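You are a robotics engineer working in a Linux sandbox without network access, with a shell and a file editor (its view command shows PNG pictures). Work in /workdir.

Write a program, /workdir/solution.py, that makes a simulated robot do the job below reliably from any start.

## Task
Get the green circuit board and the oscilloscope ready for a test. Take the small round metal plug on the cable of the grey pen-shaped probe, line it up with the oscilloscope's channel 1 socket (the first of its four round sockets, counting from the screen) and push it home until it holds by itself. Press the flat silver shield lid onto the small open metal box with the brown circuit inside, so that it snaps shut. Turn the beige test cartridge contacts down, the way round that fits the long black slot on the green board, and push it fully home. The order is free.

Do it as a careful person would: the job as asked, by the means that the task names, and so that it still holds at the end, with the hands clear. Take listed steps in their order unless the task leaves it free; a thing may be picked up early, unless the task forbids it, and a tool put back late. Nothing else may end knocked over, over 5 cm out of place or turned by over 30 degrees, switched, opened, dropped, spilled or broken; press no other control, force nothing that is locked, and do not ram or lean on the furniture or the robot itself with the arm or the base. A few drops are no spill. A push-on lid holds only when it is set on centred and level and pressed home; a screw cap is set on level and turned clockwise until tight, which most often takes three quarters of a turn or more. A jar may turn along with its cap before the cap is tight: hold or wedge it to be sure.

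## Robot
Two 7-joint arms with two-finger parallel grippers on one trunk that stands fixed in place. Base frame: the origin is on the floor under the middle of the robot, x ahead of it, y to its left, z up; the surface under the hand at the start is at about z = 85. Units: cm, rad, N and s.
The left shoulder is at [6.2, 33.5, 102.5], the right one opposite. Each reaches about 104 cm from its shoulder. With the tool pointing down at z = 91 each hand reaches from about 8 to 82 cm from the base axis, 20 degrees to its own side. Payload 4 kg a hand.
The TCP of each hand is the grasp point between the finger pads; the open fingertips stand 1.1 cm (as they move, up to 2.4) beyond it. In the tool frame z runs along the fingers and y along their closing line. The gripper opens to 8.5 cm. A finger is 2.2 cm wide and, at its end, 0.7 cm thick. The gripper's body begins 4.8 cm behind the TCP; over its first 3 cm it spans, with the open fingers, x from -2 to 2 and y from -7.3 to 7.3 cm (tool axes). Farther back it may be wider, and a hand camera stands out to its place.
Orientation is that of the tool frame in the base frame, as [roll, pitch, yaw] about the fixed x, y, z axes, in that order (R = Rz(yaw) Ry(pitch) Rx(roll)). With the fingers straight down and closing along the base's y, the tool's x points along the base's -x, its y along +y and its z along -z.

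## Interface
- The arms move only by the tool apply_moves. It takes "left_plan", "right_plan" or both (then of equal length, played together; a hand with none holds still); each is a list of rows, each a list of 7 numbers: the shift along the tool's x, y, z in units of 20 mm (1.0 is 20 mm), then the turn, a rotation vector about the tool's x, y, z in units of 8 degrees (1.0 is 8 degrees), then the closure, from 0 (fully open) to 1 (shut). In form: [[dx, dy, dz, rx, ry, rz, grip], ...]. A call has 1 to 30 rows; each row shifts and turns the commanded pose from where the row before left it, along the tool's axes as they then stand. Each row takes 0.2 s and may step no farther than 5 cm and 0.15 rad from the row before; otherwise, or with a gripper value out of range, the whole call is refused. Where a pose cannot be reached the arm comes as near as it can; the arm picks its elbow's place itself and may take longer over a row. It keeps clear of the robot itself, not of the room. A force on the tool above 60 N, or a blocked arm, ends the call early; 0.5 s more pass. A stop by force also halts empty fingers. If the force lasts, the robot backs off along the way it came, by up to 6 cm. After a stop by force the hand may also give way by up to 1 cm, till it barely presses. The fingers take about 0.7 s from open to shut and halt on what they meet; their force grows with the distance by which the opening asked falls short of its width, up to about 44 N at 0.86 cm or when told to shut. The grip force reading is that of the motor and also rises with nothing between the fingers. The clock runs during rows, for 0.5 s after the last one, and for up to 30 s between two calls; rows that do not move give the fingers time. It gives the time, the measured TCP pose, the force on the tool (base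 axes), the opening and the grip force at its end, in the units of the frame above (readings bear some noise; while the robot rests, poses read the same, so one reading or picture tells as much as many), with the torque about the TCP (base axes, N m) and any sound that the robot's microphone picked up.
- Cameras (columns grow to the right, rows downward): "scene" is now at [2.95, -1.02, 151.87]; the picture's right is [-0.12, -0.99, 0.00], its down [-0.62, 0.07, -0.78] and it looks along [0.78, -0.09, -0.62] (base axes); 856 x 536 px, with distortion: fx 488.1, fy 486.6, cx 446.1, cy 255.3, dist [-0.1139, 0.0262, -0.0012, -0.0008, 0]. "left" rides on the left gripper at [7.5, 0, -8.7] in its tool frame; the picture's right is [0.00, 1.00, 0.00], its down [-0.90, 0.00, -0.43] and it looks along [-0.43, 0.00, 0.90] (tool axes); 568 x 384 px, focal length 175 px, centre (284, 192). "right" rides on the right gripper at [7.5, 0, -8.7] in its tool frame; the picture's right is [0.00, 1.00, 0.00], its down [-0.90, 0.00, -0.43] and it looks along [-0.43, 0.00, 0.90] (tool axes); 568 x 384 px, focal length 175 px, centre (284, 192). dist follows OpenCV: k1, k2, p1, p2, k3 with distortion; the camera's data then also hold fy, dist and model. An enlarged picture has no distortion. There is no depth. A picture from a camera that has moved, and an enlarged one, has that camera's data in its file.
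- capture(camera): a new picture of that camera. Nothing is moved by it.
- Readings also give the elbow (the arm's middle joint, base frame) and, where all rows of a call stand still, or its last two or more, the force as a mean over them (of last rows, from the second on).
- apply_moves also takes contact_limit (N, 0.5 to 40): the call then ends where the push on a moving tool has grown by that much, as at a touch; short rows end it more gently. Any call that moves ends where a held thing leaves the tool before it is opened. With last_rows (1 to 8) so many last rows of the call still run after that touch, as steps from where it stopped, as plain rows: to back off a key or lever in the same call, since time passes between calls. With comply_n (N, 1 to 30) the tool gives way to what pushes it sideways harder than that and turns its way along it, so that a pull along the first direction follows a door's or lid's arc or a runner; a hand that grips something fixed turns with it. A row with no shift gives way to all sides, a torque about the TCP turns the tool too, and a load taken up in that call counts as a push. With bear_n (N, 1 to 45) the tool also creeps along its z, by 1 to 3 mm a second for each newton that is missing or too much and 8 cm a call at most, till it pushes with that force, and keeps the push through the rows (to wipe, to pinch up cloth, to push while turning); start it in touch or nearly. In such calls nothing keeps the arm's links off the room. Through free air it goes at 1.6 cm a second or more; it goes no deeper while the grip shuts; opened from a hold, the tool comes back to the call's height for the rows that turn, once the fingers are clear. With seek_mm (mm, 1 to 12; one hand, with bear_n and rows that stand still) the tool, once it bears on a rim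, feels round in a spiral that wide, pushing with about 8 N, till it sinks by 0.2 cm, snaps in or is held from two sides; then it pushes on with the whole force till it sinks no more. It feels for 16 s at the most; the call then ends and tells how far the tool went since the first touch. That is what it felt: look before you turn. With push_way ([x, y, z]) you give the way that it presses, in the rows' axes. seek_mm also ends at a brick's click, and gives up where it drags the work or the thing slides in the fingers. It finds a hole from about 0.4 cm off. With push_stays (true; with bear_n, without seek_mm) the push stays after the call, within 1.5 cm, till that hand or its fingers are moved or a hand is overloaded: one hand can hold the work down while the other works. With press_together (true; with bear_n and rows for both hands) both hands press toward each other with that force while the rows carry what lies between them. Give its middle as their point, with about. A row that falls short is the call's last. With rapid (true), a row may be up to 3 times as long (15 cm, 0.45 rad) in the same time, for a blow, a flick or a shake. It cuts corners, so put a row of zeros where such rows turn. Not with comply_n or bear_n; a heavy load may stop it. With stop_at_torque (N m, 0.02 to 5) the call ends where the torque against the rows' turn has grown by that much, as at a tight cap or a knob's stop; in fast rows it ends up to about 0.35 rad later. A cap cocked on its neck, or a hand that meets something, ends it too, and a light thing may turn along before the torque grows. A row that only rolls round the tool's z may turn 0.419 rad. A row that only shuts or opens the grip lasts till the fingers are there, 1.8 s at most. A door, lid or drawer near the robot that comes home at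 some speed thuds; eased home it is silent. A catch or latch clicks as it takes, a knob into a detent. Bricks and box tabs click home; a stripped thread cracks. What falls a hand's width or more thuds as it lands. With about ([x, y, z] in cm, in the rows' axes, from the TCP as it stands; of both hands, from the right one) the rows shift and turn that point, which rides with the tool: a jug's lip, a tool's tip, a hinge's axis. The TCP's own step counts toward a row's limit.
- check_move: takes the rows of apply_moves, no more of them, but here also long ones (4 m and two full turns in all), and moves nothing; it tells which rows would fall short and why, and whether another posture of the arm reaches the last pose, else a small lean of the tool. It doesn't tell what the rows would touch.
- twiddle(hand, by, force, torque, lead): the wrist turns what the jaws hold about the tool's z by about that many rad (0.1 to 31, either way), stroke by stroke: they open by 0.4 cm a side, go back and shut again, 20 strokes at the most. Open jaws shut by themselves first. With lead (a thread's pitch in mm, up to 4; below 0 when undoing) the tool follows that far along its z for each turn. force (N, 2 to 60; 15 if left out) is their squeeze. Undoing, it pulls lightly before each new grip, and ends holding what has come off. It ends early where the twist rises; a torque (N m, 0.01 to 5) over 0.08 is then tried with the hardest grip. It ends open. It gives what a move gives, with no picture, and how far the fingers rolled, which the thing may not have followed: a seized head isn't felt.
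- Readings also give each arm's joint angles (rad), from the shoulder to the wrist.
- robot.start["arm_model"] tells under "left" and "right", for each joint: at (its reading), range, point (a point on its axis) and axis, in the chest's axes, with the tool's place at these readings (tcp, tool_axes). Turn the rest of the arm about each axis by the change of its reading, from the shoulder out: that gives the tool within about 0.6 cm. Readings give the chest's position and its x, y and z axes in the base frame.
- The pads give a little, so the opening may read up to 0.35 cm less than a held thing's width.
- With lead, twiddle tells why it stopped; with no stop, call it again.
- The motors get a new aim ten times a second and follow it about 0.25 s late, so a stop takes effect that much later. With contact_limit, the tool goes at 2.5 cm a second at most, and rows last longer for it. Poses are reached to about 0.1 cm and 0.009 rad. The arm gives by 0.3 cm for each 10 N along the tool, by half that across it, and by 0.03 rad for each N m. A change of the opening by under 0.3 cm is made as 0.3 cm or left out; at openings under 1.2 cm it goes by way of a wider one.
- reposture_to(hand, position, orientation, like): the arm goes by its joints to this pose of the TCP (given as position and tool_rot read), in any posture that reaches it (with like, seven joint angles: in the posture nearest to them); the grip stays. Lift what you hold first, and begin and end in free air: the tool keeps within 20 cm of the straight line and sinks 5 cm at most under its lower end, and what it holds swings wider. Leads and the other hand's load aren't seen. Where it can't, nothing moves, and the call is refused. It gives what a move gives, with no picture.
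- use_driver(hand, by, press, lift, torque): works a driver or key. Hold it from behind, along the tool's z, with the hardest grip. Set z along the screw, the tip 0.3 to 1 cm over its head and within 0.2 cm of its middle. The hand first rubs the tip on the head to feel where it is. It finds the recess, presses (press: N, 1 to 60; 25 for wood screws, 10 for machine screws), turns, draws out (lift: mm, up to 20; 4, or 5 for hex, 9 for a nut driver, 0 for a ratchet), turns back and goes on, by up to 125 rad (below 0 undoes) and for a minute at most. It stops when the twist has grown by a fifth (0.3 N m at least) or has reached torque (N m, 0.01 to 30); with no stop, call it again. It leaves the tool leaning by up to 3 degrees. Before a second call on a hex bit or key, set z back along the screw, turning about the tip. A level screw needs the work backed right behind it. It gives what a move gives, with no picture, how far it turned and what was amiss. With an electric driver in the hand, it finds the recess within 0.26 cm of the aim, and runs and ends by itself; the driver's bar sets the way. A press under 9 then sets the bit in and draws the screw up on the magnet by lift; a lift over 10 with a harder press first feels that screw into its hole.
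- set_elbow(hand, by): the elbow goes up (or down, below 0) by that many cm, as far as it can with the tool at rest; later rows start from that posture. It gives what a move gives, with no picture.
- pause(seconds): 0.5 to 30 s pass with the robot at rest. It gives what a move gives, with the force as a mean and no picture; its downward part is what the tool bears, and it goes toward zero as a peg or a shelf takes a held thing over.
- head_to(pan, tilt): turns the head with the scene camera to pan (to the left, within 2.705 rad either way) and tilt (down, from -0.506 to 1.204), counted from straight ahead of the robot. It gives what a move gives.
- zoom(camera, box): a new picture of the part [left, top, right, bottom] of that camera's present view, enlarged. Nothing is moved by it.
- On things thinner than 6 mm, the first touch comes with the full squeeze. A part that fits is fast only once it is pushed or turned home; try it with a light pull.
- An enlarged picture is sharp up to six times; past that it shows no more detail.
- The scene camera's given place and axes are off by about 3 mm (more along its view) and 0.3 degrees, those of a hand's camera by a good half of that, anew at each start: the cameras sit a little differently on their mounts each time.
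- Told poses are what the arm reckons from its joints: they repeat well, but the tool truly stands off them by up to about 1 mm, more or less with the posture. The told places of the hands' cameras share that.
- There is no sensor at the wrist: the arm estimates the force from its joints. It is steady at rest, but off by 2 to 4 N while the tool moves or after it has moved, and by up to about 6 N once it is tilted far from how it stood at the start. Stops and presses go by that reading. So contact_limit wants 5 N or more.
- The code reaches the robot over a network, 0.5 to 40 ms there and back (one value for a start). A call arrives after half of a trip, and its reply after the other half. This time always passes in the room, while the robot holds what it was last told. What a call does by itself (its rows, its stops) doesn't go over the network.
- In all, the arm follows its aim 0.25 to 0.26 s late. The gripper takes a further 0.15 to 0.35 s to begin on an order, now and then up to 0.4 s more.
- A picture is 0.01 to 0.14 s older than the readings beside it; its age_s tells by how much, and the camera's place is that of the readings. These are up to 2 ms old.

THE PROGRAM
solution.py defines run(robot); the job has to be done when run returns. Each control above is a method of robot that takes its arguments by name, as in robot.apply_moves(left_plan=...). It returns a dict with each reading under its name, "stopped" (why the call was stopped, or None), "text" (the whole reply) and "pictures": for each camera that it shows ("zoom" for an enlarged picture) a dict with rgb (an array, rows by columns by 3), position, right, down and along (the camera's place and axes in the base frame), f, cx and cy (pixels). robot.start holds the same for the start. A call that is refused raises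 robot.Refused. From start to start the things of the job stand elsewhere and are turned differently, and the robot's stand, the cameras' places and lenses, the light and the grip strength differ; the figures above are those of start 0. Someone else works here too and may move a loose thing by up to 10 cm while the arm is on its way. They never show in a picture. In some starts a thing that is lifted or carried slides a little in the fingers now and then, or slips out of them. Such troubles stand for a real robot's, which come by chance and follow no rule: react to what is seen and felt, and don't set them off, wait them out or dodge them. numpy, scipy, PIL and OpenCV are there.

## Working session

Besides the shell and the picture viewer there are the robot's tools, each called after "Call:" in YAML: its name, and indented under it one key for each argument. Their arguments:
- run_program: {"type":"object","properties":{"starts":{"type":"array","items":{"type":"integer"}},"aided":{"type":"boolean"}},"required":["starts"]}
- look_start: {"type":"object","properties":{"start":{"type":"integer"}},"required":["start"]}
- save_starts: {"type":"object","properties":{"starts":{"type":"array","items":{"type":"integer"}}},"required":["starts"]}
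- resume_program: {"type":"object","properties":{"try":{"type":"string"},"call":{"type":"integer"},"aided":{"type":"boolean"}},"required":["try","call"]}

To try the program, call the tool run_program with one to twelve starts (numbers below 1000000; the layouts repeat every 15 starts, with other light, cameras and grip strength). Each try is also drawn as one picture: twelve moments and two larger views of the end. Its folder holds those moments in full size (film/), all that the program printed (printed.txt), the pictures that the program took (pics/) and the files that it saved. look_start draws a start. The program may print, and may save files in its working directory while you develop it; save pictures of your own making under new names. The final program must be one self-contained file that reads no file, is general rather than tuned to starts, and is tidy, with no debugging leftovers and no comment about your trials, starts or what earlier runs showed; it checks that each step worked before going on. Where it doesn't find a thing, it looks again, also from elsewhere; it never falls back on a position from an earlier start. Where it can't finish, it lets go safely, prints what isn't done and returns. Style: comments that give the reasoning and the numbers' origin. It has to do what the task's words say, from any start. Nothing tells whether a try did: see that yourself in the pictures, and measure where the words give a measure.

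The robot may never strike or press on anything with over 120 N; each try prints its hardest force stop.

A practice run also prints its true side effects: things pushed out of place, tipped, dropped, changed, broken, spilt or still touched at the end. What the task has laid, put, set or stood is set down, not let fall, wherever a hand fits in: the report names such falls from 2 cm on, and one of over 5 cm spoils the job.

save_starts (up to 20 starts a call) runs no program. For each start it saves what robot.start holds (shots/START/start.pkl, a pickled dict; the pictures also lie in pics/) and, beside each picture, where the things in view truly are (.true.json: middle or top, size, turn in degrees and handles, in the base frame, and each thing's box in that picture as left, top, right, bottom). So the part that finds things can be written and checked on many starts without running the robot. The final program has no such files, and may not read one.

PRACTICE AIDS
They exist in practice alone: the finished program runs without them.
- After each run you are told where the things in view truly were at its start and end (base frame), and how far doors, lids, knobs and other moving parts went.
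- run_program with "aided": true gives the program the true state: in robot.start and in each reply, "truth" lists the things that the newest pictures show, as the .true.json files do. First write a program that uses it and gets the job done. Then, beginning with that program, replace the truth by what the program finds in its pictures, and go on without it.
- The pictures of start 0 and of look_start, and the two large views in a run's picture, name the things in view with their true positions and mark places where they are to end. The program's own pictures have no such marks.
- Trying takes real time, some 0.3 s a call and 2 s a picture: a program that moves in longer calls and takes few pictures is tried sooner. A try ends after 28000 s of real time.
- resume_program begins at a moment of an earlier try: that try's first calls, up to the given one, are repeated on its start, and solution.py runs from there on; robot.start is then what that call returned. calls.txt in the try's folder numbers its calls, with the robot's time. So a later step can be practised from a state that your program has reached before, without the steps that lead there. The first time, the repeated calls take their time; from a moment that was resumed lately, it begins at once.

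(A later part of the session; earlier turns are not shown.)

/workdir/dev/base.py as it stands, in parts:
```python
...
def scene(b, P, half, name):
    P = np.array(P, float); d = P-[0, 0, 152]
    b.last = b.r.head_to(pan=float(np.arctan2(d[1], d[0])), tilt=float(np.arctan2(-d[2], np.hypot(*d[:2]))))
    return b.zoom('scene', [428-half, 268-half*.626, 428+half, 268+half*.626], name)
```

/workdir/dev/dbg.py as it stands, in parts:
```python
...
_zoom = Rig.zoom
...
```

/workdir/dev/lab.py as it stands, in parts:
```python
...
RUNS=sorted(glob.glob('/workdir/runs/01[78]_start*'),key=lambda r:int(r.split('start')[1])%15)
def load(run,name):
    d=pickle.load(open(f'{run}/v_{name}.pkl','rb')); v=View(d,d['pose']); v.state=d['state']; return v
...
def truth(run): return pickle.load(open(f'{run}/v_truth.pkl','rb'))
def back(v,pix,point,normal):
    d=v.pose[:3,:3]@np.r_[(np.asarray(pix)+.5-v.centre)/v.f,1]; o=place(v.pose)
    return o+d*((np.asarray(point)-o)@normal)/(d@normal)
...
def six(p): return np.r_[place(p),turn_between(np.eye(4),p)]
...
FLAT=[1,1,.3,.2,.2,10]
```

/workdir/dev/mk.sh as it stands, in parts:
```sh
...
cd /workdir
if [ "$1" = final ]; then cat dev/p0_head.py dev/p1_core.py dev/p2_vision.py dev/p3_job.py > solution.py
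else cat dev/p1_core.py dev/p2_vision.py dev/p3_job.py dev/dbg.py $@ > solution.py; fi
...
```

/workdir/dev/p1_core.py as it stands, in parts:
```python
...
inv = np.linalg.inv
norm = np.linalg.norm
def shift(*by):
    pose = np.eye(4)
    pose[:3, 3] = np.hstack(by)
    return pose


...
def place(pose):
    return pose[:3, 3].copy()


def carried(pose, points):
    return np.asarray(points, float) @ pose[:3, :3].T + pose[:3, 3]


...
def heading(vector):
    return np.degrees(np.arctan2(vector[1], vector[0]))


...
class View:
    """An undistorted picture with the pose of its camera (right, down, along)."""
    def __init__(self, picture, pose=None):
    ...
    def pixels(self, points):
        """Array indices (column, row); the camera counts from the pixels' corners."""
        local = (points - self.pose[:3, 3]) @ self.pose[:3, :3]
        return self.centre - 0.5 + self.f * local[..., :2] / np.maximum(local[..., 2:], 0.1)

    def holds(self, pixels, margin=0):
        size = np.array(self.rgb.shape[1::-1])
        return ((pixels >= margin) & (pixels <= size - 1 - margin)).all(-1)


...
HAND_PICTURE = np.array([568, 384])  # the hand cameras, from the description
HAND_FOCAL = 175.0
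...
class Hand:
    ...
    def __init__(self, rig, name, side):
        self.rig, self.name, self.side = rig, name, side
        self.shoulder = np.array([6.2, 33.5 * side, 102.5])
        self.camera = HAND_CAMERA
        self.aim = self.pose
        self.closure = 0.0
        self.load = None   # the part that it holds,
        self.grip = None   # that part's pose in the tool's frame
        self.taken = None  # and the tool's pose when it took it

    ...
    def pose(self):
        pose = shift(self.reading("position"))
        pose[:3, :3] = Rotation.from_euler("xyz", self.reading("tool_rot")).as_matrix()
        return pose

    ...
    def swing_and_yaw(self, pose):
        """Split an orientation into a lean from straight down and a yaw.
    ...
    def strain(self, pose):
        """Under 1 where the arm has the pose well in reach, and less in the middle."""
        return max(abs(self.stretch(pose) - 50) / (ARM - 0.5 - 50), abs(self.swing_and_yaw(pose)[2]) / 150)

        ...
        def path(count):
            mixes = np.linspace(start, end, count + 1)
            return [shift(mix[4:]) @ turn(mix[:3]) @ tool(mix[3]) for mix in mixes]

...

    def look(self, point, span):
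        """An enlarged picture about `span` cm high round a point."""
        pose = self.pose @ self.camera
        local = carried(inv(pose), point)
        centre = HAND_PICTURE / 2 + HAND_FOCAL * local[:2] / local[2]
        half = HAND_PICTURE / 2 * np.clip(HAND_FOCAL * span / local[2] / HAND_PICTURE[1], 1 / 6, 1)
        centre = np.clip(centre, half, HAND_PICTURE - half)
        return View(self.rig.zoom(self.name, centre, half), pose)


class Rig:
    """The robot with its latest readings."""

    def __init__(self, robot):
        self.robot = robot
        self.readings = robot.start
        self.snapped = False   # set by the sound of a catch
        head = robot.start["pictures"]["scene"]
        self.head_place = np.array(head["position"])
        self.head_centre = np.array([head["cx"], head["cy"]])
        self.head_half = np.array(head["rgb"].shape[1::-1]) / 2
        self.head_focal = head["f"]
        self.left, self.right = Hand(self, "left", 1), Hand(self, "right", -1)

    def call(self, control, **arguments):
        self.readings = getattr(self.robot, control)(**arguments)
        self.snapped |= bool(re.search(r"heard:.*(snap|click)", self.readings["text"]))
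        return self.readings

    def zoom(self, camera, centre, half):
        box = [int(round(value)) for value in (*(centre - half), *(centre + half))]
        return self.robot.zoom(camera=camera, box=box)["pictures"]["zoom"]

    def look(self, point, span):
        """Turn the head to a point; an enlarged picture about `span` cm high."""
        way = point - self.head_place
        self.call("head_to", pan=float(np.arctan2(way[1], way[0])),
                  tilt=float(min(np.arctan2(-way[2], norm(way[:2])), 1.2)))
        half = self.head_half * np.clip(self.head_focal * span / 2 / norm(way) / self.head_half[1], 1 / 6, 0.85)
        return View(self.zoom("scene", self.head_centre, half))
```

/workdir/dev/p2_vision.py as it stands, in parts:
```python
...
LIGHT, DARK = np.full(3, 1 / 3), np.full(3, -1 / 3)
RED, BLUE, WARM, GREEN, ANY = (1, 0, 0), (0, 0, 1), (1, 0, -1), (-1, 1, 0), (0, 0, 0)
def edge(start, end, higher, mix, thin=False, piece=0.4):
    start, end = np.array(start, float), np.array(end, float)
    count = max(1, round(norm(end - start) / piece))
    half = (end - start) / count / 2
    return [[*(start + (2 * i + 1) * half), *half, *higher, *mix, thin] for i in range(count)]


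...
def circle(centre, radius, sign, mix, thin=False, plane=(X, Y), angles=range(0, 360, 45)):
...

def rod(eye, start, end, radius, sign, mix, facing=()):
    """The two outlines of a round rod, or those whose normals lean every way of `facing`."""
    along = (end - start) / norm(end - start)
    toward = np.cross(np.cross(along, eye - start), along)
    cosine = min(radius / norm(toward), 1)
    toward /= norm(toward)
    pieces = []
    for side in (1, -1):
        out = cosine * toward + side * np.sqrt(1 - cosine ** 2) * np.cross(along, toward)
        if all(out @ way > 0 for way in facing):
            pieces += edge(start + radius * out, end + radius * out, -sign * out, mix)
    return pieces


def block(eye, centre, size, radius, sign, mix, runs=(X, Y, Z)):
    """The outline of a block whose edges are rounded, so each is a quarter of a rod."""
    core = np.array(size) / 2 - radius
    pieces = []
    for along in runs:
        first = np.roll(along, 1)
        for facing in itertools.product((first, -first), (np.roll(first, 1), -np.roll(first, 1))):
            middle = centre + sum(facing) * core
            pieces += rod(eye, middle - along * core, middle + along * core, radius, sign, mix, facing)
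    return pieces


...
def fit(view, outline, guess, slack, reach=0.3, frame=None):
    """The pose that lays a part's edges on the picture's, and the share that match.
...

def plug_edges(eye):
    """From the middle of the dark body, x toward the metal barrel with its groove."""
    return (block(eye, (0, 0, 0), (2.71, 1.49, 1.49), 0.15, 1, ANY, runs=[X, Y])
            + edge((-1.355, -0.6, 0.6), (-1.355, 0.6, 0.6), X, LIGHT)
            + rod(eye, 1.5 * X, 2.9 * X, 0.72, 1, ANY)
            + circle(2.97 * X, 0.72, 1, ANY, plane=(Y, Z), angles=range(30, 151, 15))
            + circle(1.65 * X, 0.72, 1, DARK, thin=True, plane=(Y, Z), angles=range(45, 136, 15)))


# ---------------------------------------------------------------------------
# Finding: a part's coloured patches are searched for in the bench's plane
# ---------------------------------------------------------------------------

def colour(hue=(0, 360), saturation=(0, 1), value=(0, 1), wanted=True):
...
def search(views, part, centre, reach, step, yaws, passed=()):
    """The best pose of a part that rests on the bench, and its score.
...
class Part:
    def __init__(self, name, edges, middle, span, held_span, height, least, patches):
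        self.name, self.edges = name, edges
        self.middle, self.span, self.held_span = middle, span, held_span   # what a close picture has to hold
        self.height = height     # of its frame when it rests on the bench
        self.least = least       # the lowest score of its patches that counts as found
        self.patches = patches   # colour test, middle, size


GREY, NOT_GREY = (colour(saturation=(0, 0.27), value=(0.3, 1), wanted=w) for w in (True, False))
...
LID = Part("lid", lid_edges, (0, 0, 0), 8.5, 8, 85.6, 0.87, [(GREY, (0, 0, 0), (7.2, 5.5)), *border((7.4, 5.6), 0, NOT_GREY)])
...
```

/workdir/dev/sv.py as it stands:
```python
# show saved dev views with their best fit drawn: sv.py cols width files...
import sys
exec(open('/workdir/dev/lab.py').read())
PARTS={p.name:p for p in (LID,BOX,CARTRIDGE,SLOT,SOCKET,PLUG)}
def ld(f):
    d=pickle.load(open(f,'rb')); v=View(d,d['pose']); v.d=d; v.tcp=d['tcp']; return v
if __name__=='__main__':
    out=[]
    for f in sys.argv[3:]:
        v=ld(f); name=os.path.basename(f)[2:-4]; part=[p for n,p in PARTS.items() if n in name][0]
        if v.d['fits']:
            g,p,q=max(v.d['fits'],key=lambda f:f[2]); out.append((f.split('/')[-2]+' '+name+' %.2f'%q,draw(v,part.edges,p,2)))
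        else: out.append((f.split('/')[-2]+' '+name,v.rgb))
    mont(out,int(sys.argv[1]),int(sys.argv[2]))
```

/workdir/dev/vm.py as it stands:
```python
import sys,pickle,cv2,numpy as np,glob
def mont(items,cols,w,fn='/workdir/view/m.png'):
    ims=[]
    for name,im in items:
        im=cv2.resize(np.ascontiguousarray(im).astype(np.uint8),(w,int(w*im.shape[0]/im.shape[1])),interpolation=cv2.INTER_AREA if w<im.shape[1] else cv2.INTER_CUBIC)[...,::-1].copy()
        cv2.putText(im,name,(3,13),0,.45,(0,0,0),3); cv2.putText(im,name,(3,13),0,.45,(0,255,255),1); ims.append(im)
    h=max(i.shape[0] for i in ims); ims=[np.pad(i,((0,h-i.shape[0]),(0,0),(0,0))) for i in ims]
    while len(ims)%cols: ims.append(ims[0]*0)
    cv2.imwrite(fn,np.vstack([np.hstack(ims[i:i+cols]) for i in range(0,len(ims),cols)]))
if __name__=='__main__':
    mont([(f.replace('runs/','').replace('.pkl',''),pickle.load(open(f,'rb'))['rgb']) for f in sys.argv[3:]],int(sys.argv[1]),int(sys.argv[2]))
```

```bash
cd /workdir
python3 - <<'E'
import json,glob
exec(open('/workdir/dev/lab.py').read())
for r in RUNS:
    t=truth(r); 
    if isinstance(t,dict): t=t.get('truth',t)
    d={x['name']:x for x in t} if isinstance(t,list) else t
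    print(r[-12:],[(k,np.round(v.get('middle',v.get('top'))[:2]).tolist(),v.get('turn')) for k,v in d.items() if k in('modulator box','circuit board','power connector')] if isinstance(d,dict) else d)
E
grep -n zoom runs/019_start4/calls.txt | head -30
```

```text
/018_start15 []
/018_start16 []
/018_start17 []
s/017_start3 []
s/017_start4 []
/018_start20 []
/018_start21 []
/018_start22 []
s/017_start8 []
/018_start24 []
/017_start10 []
/018_start26 []
/018_start27 []
/018_start28 []
/018_start29 []
2:2 5.8 s zoom
6:6 14.4 s zoom
11:11 19.4 s zoom
13:13 20.9 s zoom
15:15 22.4 s zoom
17:17 23.6 s zoom
19:19 25.1 s zoom
21:21 26.6 s zoom
24:24 32.9 s zoom
25:25 33.1 s zoom
27:27 34.6 s zoom
33:33 41.4 s zoom
44:44 62.4 s zoom
46:46 63.9 s zoom
48:48 65.3 s zoom
50:50 66.6 s zoom
52:52 68.0 s zoom
54:54 69.5 s zoom
56:56 71.8 s zoom
58:58 73.2 s zoom
60:60 74.7 s zoom
62:62 75.9 s zoom
64:64 77.4 s zoom
66:66 78.9 s zoom
70:70 87.1 s zoom
71:71 87.3 s zoom
73:73 88.7 s zoom
79:79 95.8 s zoom
84:84 110.3 s zoom
86:86 112.2 s zoom
```

```bash
cd /workdir && python3 - <<'E'
import json,glob
exec(open('/workdir/dev/lab.py').read())
for s in range(15):
    t=json.load(open(glob.glob(f'shots/{s}/pics/*scene.true.json')[0])); t=t if isinstance(t,list) else t.get('things',t)
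    if s==0: print(str(t)[:300])
    print(s,[(x.get('what',x.get('name'))[:9],x.get('middle'),x.get('turn',x.get('turned'))) for x in t if x.get('what',x.get('name')) in('modulator box','circuit board','power connector')])
def pic(r,n):
    d=json.load(open(f'{r}/pics/{n:03d}_zoom.json')); d['rgb']=cv2.imread(f'{r}/pics/{n:03d}_zoom.png')[...,::-1]; return View(d)
import os; print(sorted(os.listdir('runs/019_start4/pics'))[26:52])
E
```

```text
[{'name': 'probe plug', 'centre': [71.3, -54.0, 85.7], 'size': [1.5, 1.5, 4.4], 'yaw': -90.0, 'tilt': 90, 'foot_top_z': [85.0, 86.5], 'box': [653, 275, 670, 295]}, {'name': 'oscilloscope', 'centre': [96.7, 7.8, 94.3], 'size': [31.2, 18.7, 13.7], 'yaw': -90.0, 'tilt': 90, 'foot_top_z': [85.0, 103.7],
0 [('modulator', None, None), ('circuit b', None, None)]
1 [('modulator', None, None), ('circuit b', None, None)]
2 [('modulator', None, None), ('circuit b', None, None)]
3 [('modulator', None, None), ('circuit b', None, None)]
4 [('modulator', None, None), ('circuit b', None, None), ('power con', None, None)]
5 [('modulator', None, None), ('circuit b', None, None)]
6 [('modulator', None, None), ('circuit b', None, None)]
7 [('modulator', None, None), ('circuit b', None, None)]
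8 [('modulator', None, None), ('circuit b', None, None)]
9 [('modulator', None, None), ('circuit b', None, None)]
10 [('modulator', None, None), ('circuit b', None, None)]
11 [('modulator', None, None), ('circuit b', None, None)]
12 [('modulator', None, None), ('circuit b', None, None)]
13 [('modulator', None, None), ('circuit b', None, None), ('power con', None, None)]
14 [('modulator', None, None), ('circuit b', None, None)]
['032_zoom.json', '032_zoom.png', '039_zoom.json', '039_zoom.png', '054_zoom.json', '054_zoom.png', '056_zoom.json', '056_zoom.png', '058_zoom.json', '058_zoom.png', '061_zoom.json', '061_zoom.png', '063_zoom.json', '063_zoom.png', '065_zoom.json', '065_zoom.png', '068_zoom.json', '068_zoom.png', '070_zoom.json', '070_zoom.png', '072_zoom.json', '072_zoom.png', '074_zoom.json', '074_zoom.png', '077_zoom.json', '077_zoom.png']
```

```bash
cd /workdir && cat >> dev/lab.py <<'E'
import json
def pics(r):
    out=[]
    for f in sorted(glob.glob(f'{r}/pics/*_zoom.json')):
        d=json.load(open(f)); d['rgb']=cv2.imread(f[:-4]+'png')[...,::-1]; v=View(d); v.name=os.path.basename(f)[:3]; out.append(v)
    return out
E
python3 - <<'E'
exec(open('/workdir/dev/lab.py').read())
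for s in range(15):
    t=json.load(open(glob.glob(f'shots/{s}/pics/*scene.true.json')[0]))
    print(s,[(x['name'][:9],x['centre'][:2],x['yaw']) for x in t if x['name'] in('modulator box','circuit board','power connector')])
H=[v for v in pics('runs/019_start4') if v.pose[2,3]>140]
T=H[6:12]
p,s=search(T,LID,(52,14),(10,10),.3,range(0,360,10)); p,s=search(T,LID,place(p),(.8,.8),.1,heading(p[:,0])+np.arange(-10,11,2)); print(six(p),s)
out=[]
for v in T:
    c=v.pixels(place(p))
    if v.holds(c,40): c=c.astype(int); out.append((v.name,v.rgb[max(c[1]-70,0):c[1]+70,max(c[0]-100,0):c[0]+100]))
v=pickle.load(open('runs/019_start4/v_13_held_cartridge_right.pkl','rb'))
mont(out,2,600)
E
```

```text
Traceback (most recent call last):
  File "<stdin>", line 4, in <module>
TypeError: string indices must be integers, not 'str'
```

View /workdir/view/m.png

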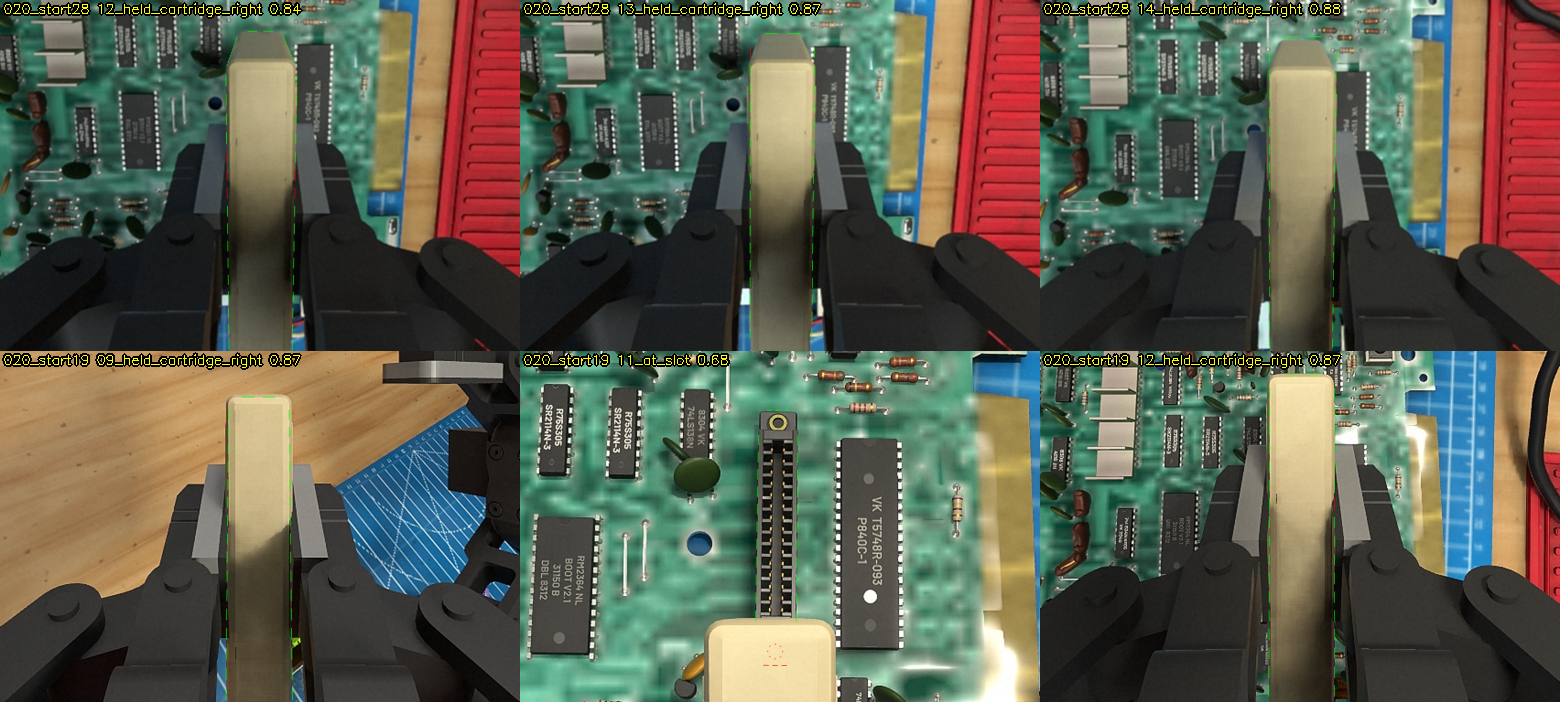

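```bash
cd /workdir && python3 - <<'E'
exec(open('/workdir/dev/lab.py').read())
for s in range(15):
    t=json.load(open(glob.glob(f'shots/{s}/pics/*scene.true.json')[0]))['things']
    print(s,[(x['name'][:9],x['centre'][:2],x['yaw']) for x in t if x['name'] in('modulator box','circuit board','power connector')])
H=[v for v in pics('runs/019_start4') if v.pose[2,3]>140]
T=H[6:12]
p,s=search(T,LID,(52,14),(10,10),.3,range(0,360,10)); p,s=search(T,LID,place(p),(.8,.8),.1,heading(p[:,0])+np.arange(-10,11,2)); print(six(p),s)
out=[]
for v in T:
    c=v.pixels(place(p))
    if v.holds(c,40): c=c.astype(int); out.append((v.name,v.rgb[max(c[1]-70,0):c[1]+70,max(c[0]-100,0):c[0]+100]))
mont(out,2,500)
E
```

```text
0 [('modulator', [64.5, 37.0], -173.0), ('circuit b', [57.8, 4.2], -84.0)]
1 [('modulator', [52.3, 31.7], 60.0), ('circuit b', [66.7, 5.6], -90.0)]
2 [('modulator', [63.5, 29.4], -178.0), ('circuit b', [66.7, 0.6], -90.0)]
3 [('modulator', [48.9, 9.5], 100.0), ('circuit b', [66.7, 5.6], -90.0)]
4 [('modulator', [47.4, 6.1], 178.0), ('circuit b', [75.7, 7.9], 6.0), ('power con', [54.7, 14.7], -161.0)]
5 [('modulator', [64.0, 28.6], 46.0), ('circuit b', [66.7, 0.6], -90.0)]
6 [('modulator', [63.5, 26.3], 177.0), ('circuit b', [66.7, 5.6], -90.0)]
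7 [('modulator', [51.4, 37.1], -51.0), ('circuit b', [66.7, 5.6], -90.0)]
8 [('modulator', [47.7, 23.2], 67.0), ('circuit b', [66.7, -4.4], -90.0)]
9 [('modulator', [65.1, 37.3], -142.0), ('circuit b', [66.7, 5.6], -90.0)]
10 [('modulator', [63.7, 36.0], 104.0), ('circuit b', [66.7, 10.6], -90.0)]
11 [('modulator', [52.2, 29.8], 14.0), ('circuit b', [69.8, 8.7], -89.0)]
12 [('modulator', [56.5, 33.9], -31.0), ('circuit b', [66.7, 5.6], -90.0)]
13 [('modulator', [59.2, 32.5], -175.0), ('circuit b', [71.4, 6.0], 2.0), ('power con', [51.0, 14.4], -166.0)]
14 [('modulator', [60.0, 27.6], -25.0), ('circuit b', [69.1, 4.2], -86.0)]
[47.6  5.6 85.6  0.   0.   0. ] 0.7122575
```

View /workdir/view/m.png

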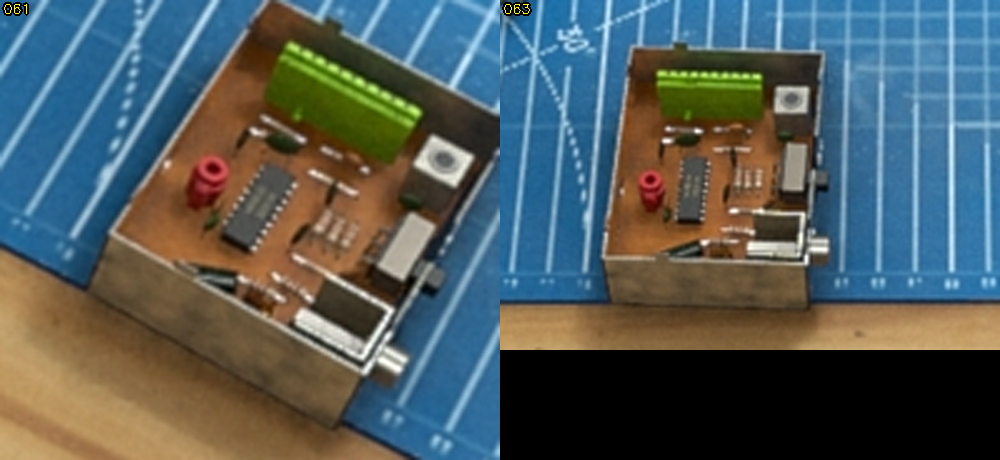

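```bash
cd /workdir && python3 - <<'E'
exec(open('/workdir/dev/lab.py').read())
H=[v for v in pics('runs/019_start4') if v.pose[2,3]>140]
T=H[6:12]
out=[]
for v in T:
    c=v.pixels(np.array([48,16,85.6]))
    if v.holds(c,20):
        c=c.astype(int); sl=np.s_[max(c[1]-110,0):c[1]+110,max(c[0]-150,0):c[0]+150]; out.append((v.name,v.rgb[sl])); out.append(('grey',np.dstack([GREY(v.hsv)[sl]*255]*3)))
        print(v.hsv[c[1],c[0]],v.rgb.shape)
mont(out,2,600)
E
```

```text
[105.561   0.037   0.596] (537, 856, 3)
[98.008  0.03   0.591] (537, 856, 3)
```

View /workdir/view/m.png

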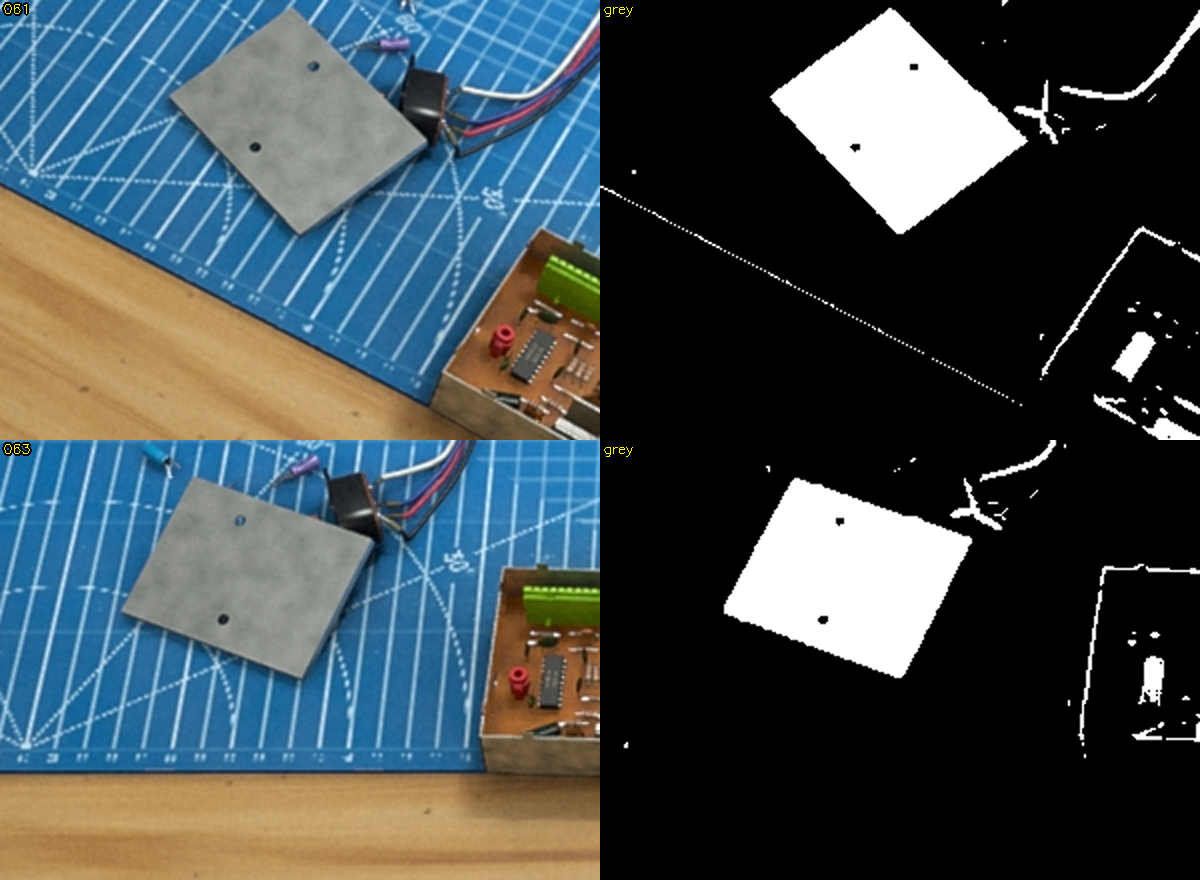

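```bash
cd /workdir && python3 - <<'E'
exec(open('/workdir/dev/lab.py').read())
H=[v for v in pics('runs/019_start4') if v.pose[2,3]>140]
T=H[6:12]
for V in [T]+[[t] for t in T]:
    p,s=search(V,LID,(49,17),(4,4),.3,range(0,360,10)); print(len(V),six(p),s, V[0].holds(V[0].pixels(place(p))))
v=T[4]
for c in [(122,170),(196,38),(372,98),(304,238)]:
    c0=v.pixels(np.array([48,16,85.6])).astype(int); print(back(v,np.array(c)/2+c0-(150,110),np.array([0,0,85.6]),Z))
E
```

```text
6 [52.  18.5 85.6  0.   0.  90. ] 0.6501535 False
1 [45.1 13.1 85.6  0.   0.   0. ] 0.009999999 False
1 [52.9 20.3 85.6  0.   0.   0. ] 0.05595733 False
1 [  52.9   20.9   85.6   -0.    -0.  -150. ] 0.12682404 False
1 [ 52.   18.2  85.6   0.    0.  120. ] 0.64171386 True
1 [ 52.   18.5  85.6  -0.   -0.  -90. ] 0.65516907 True
1 [45.1 13.1 85.6  0.   0.   0. ] 0.009999999 False
[50.24  22.633 85.6  ]
[56.371 20.917 85.6  ]
[53.53  14.112 85.6  ]
[47.296 15.833 85.6  ]
```

```bash
cd /workdir && python3 - <<'E'
s=open('dev/p1_core.py').read()
a=s.index('    def look(self, point, span):\n        """An enlarged picture about'); b=s.index('class Rig:')
s=s[:a]+'''    def look(self, points, margin):
        """An enlarged picture that holds some points, with `margin` cm round them."""
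        pose = self.pose @ self.camera
        local = carried(inv(pose), points)
        scale = HAND_FOCAL / np.maximum(local[:, 2:], 1)
        low, high = ((local[:, :2] - margin) * scale).min(0), ((local[:, :2] + margin) * scale).max(0)
        half = HAND_PICTURE / 2 * np.clip(max((high - low) / HAND_PICTURE), 1 / 6, 1)
        centre = np.clip((HAND_PICTURE + low + high) / 2, half, HAND_PICTURE - half)
        return View(self.rig.zoom(self.name, centre, half), pose)

    def look_at(self, outline, pose, margin):
        """An enlarged picture of the edges that show on a part."""
        pieces = np.array(outline(place(inv(pose) @ self.pose @ self.camera)), float)
        return self.look(carried(pose, pieces[:, :3]), margin)


'''+s[b:]
s=s.replace('''        self.grip = None   # that part's pose in the tool's frame
''','''        self.grip = None   # that part's pose in the tool's frame,
        self.width = None  # its width between the pads
''')
s=s.replace('abs(self.swing_and_yaw(pose)[2]) / 150)','abs(self.swing_and_yaw(pose)[2]) / 175)')
s=s.replace('''        self.snapped |= bool(re.search(r"heard:.*(snap|click)", self.readings["text"]))
''','''        for sounds in re.findall(r"heard:(.*)", self.readings["text"]):
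            for sound in re.findall(r"snap|click|pop", sounds):
                self.snapped = sound != "pop"
''')
s=s.replace("# set by the sound of a catch","# a catch snaps as it takes, and pops as it lets go")
open('dev/p1_core.py','w').write(s)

s=open('dev/p2_vision.py').read()
a=s.index('def rod('); b=s.index('def block(')
s=s[:a]+'''def rod(eye, start, end, radius, sign, mix, facing=(), taper=0.0, piece=0.4):
    """The two outlines of a round rod, or those whose normals lean every way of `facing`."""
    along = (end - start) / norm(end - start)
    toward = np.cross(np.cross(along, eye - start), along)
    cosine = min(radius / norm(toward), 1)
    toward /= norm(toward)
    pieces = []
    for side in (1, -1):
        out = cosine * toward + side * np.sqrt(1 - cosine ** 2) * np.cross(along, toward)
        if all(out @ way > 0 for way in facing):
            pieces += edge(start + radius * out, end + (radius - taper) * out, -sign * out, mix, piece=piece)
    return pieces


'''+s[b:]
a=s.index('def plug_edges('); b=s.index('# ----',a)
s=s[:a]+'''def plug_edges(eye):
    """From the middle of the dark body, x toward the metal barrel with its groove.

    The pads hide the body's sides. The sleeve's taper tells how far off the plug is.
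    """
    return (rod(eye, 1.5 * X, 2.9 * X, 0.71, 1, ANY)
            + circle(2.97 * X, 0.71, 1, ANY, plane=(Y, Z), angles=range(30, 151, 15))
            + circle(1.656 * X, 0.71, 1, DARK, thin=True, plane=(Y, Z), angles=range(45, 136, 15))
            + edge((1.345, -0.6, 0.7), (1.345, 0.6, 0.7), X, LIGHT)
            + rod(eye, -1.7 * X, -2.5 * X, 0.348, 1, DARK, taper=0.125, piece=0.2))


'''+s[b:]
s=s.replace('''    def __init__(self, name, edges, middle, span, held_span, height, least, patches):
        self.name, self.edges = name, edges
        self.middle, self.span, self.held_span = middle, span, held_span   # what a close picture has to hold
''','''    def __init__(self, name, edges, height, least, patches):
        self.name, self.edges = name, edges
''')
import re
s=re.sub(r'(Part\("\w+", \w+_edges), \([^)]*\), [\d.]+, [\d.]+,',r'\1,',s)
open('dev/p2_vision.py','w').write(s)
E
grep -n "Part(" dev/p2_vision.py; cat > dev/f11.py <<'E'
exec(open('/workdir/dev/sv.py').read().split("if __name__")[0])
for f in sorted(glob.glob('runs/0[12][09]_*/v_*at_plug*')):
    v=ld(f); g=v.d['fits'][0][0]; p,q=fit(v,plug_edges,g,FLAT); o=v.d['result']
    print(f[5:],six(p),'%.2f'%q,'vs old',place(p)-place(o), 'wrong',[round(fit(v,plug_edges,g@shift(*d),FLAT)[1],2) for d in ((.6,0,0),(-.6,0,0),(0,.5,0),(1.3,0,0))])
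E
python3 dev/f11.py
```

```text
276:LID = Part("lid", lid_edges, 85.6, 0.87, [(GREY, (0, 0, 0), (7.2, 5.5)), *border((7.4, 5.6), 0, NOT_GREY)])
277:BOX = Part("box", box_edges, 87.39, 0.62, [
280:CARTRIDGE = Part("cartridge", cartridge_edges, 85.9, 0.7, [
283:SLOT = Part("slot", slot_edges, 87.17, 0.68, [
287:SOCKET = Part("socket", socket_edges, 88.25, 0.48, [
291:PLUG = Part("plug", plug_edges, 85.73, 0.86, [
019_start0/v_23_at_plug.pkl [ 70.515 -54.037  85.761   0.004  -0.046  -0.037] 0.91 vs old [ 0.054  0.013 -0.082] wrong [np.float64(0.27), np.float64(0.48), np.float64(0.27), np.float64(0.3)]
019_start0/v_24_at_plug.pkl [ 70.517 -54.038  85.783   0.001  -0.075  -0.119] 1.00 vs old [-0.002  0.004 -0.004] wrong [np.float64(0.42), np.float64(0.48), np.float64(0.85), np.float64(0.3)]
019_start16/v_23_at_plug.pkl [ 70.579 -54.114  85.772   0.005  -0.118  -0.06 ] 0.97 vs old [ 0.058  0.008 -0.087] wrong [np.float64(0.33), np.float64(0.42), np.float64(0.55), np.float64(0.24)]
019_start16/v_24_at_plug.pkl [ 70.55  -54.129  85.816  -0.018  -0.021  -0.202] 1.00 vs old [-0.018  0.004  0.023] wrong [np.float64(0.45), np.float64(0.52), np.float64(0.55), np.float64(0.33)]
019_start4/v_27_at_plug.pkl [ 70.541 -54.012  85.814   0.005  -0.123  -0.033] 0.94 vs old [ 0.053  0.006 -0.082] wrong [np.float64(0.39), np.float64(0.55), np.float64(0.36), np.float64(0.36)]
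019_start4/v_28_at_plug.pkl [ 70.562 -54.013  85.774  -0.008  -0.07   -0.036] 1.00 vs old [ 0.001  0.006 -0.006] wrong [np.float64(0.42), np.float64(0.52), np.float64(0.48), np.float64(0.33)]
020_start16/v_17_at_plug.pkl [ 70.586 -54.125  85.744   0.007  -0.08   -0.094] 0.94 vs old [ 0.07   0.005 -0.103] wrong [np.float64(0.36), np.float64(0.58), np.float64(0.45), np.float64(0.3)]
020_start16/v_18_at_plug.pkl [ 70.541 -54.098  85.803  -0.015   0.018  -0.087] 1.00 vs old [-0.016  0.005  0.021] wrong [np.float64(0.42), np.float64(0.55), np.float64(0.48), np.float64(0.27)]
020_start17/v_16_at_plug.pkl [ 70.517 -59.08   85.783   0.002  -0.144  -0.178] 1.00 vs old [-0.011  0.004  0.007] wrong [np.float64(0.42), np.float64(0.24), np.float64(1.0), np.float64(0.21)]
020_start17/v_17_at_plug.pkl [ 70.51  -59.046  85.767   0.007   0.003  -0.159] 1.00 vs old [ 0.006  0.002 -0.022] wrong [np.float64(0.45), np.float64(0.55), np.float64(0.85), np.float64(0.33)]
020_start19/v_16_at_plug.pkl [ 70.499 -54.016  85.76   -0.001  -0.08   -0.105] 0.94 vs old [ 0.041  0.004 -0.064] wrong [np.float64(0.42), np.float64(0.55), np.float64(0.3), np.float64(0.27)]
020_start19/v_17_at_plug.pkl [ 70.48  -54.032  85.744   0.      0.038  -0.038] 1.00 vs old [-0.014  0.004  0.021] wrong [np.float64(0.33), np.float64(0.55), np.float64(0.3), np.float64(0.36)]
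020_start28/v_16_at_plug.pkl [ 70.531 -54.002  85.661   0.     -0.211  -0.105] 0.97 vs old [ 0.106  0.012 -0.158] wrong [np.float64(0.15), np.float64(0.52), np.float64(0.24), np.float64(0.36)]
020_start28/v_17_at_plug.pkl [ 70.518 -54.038  85.716  -0.012  -0.088  -0.175] 1.00 vs old [ 0.008  0.006 -0.023] wrong [np.float64(0.45), np.float64(0.52), np.float64(0.24), np.float64(0.3)]
```

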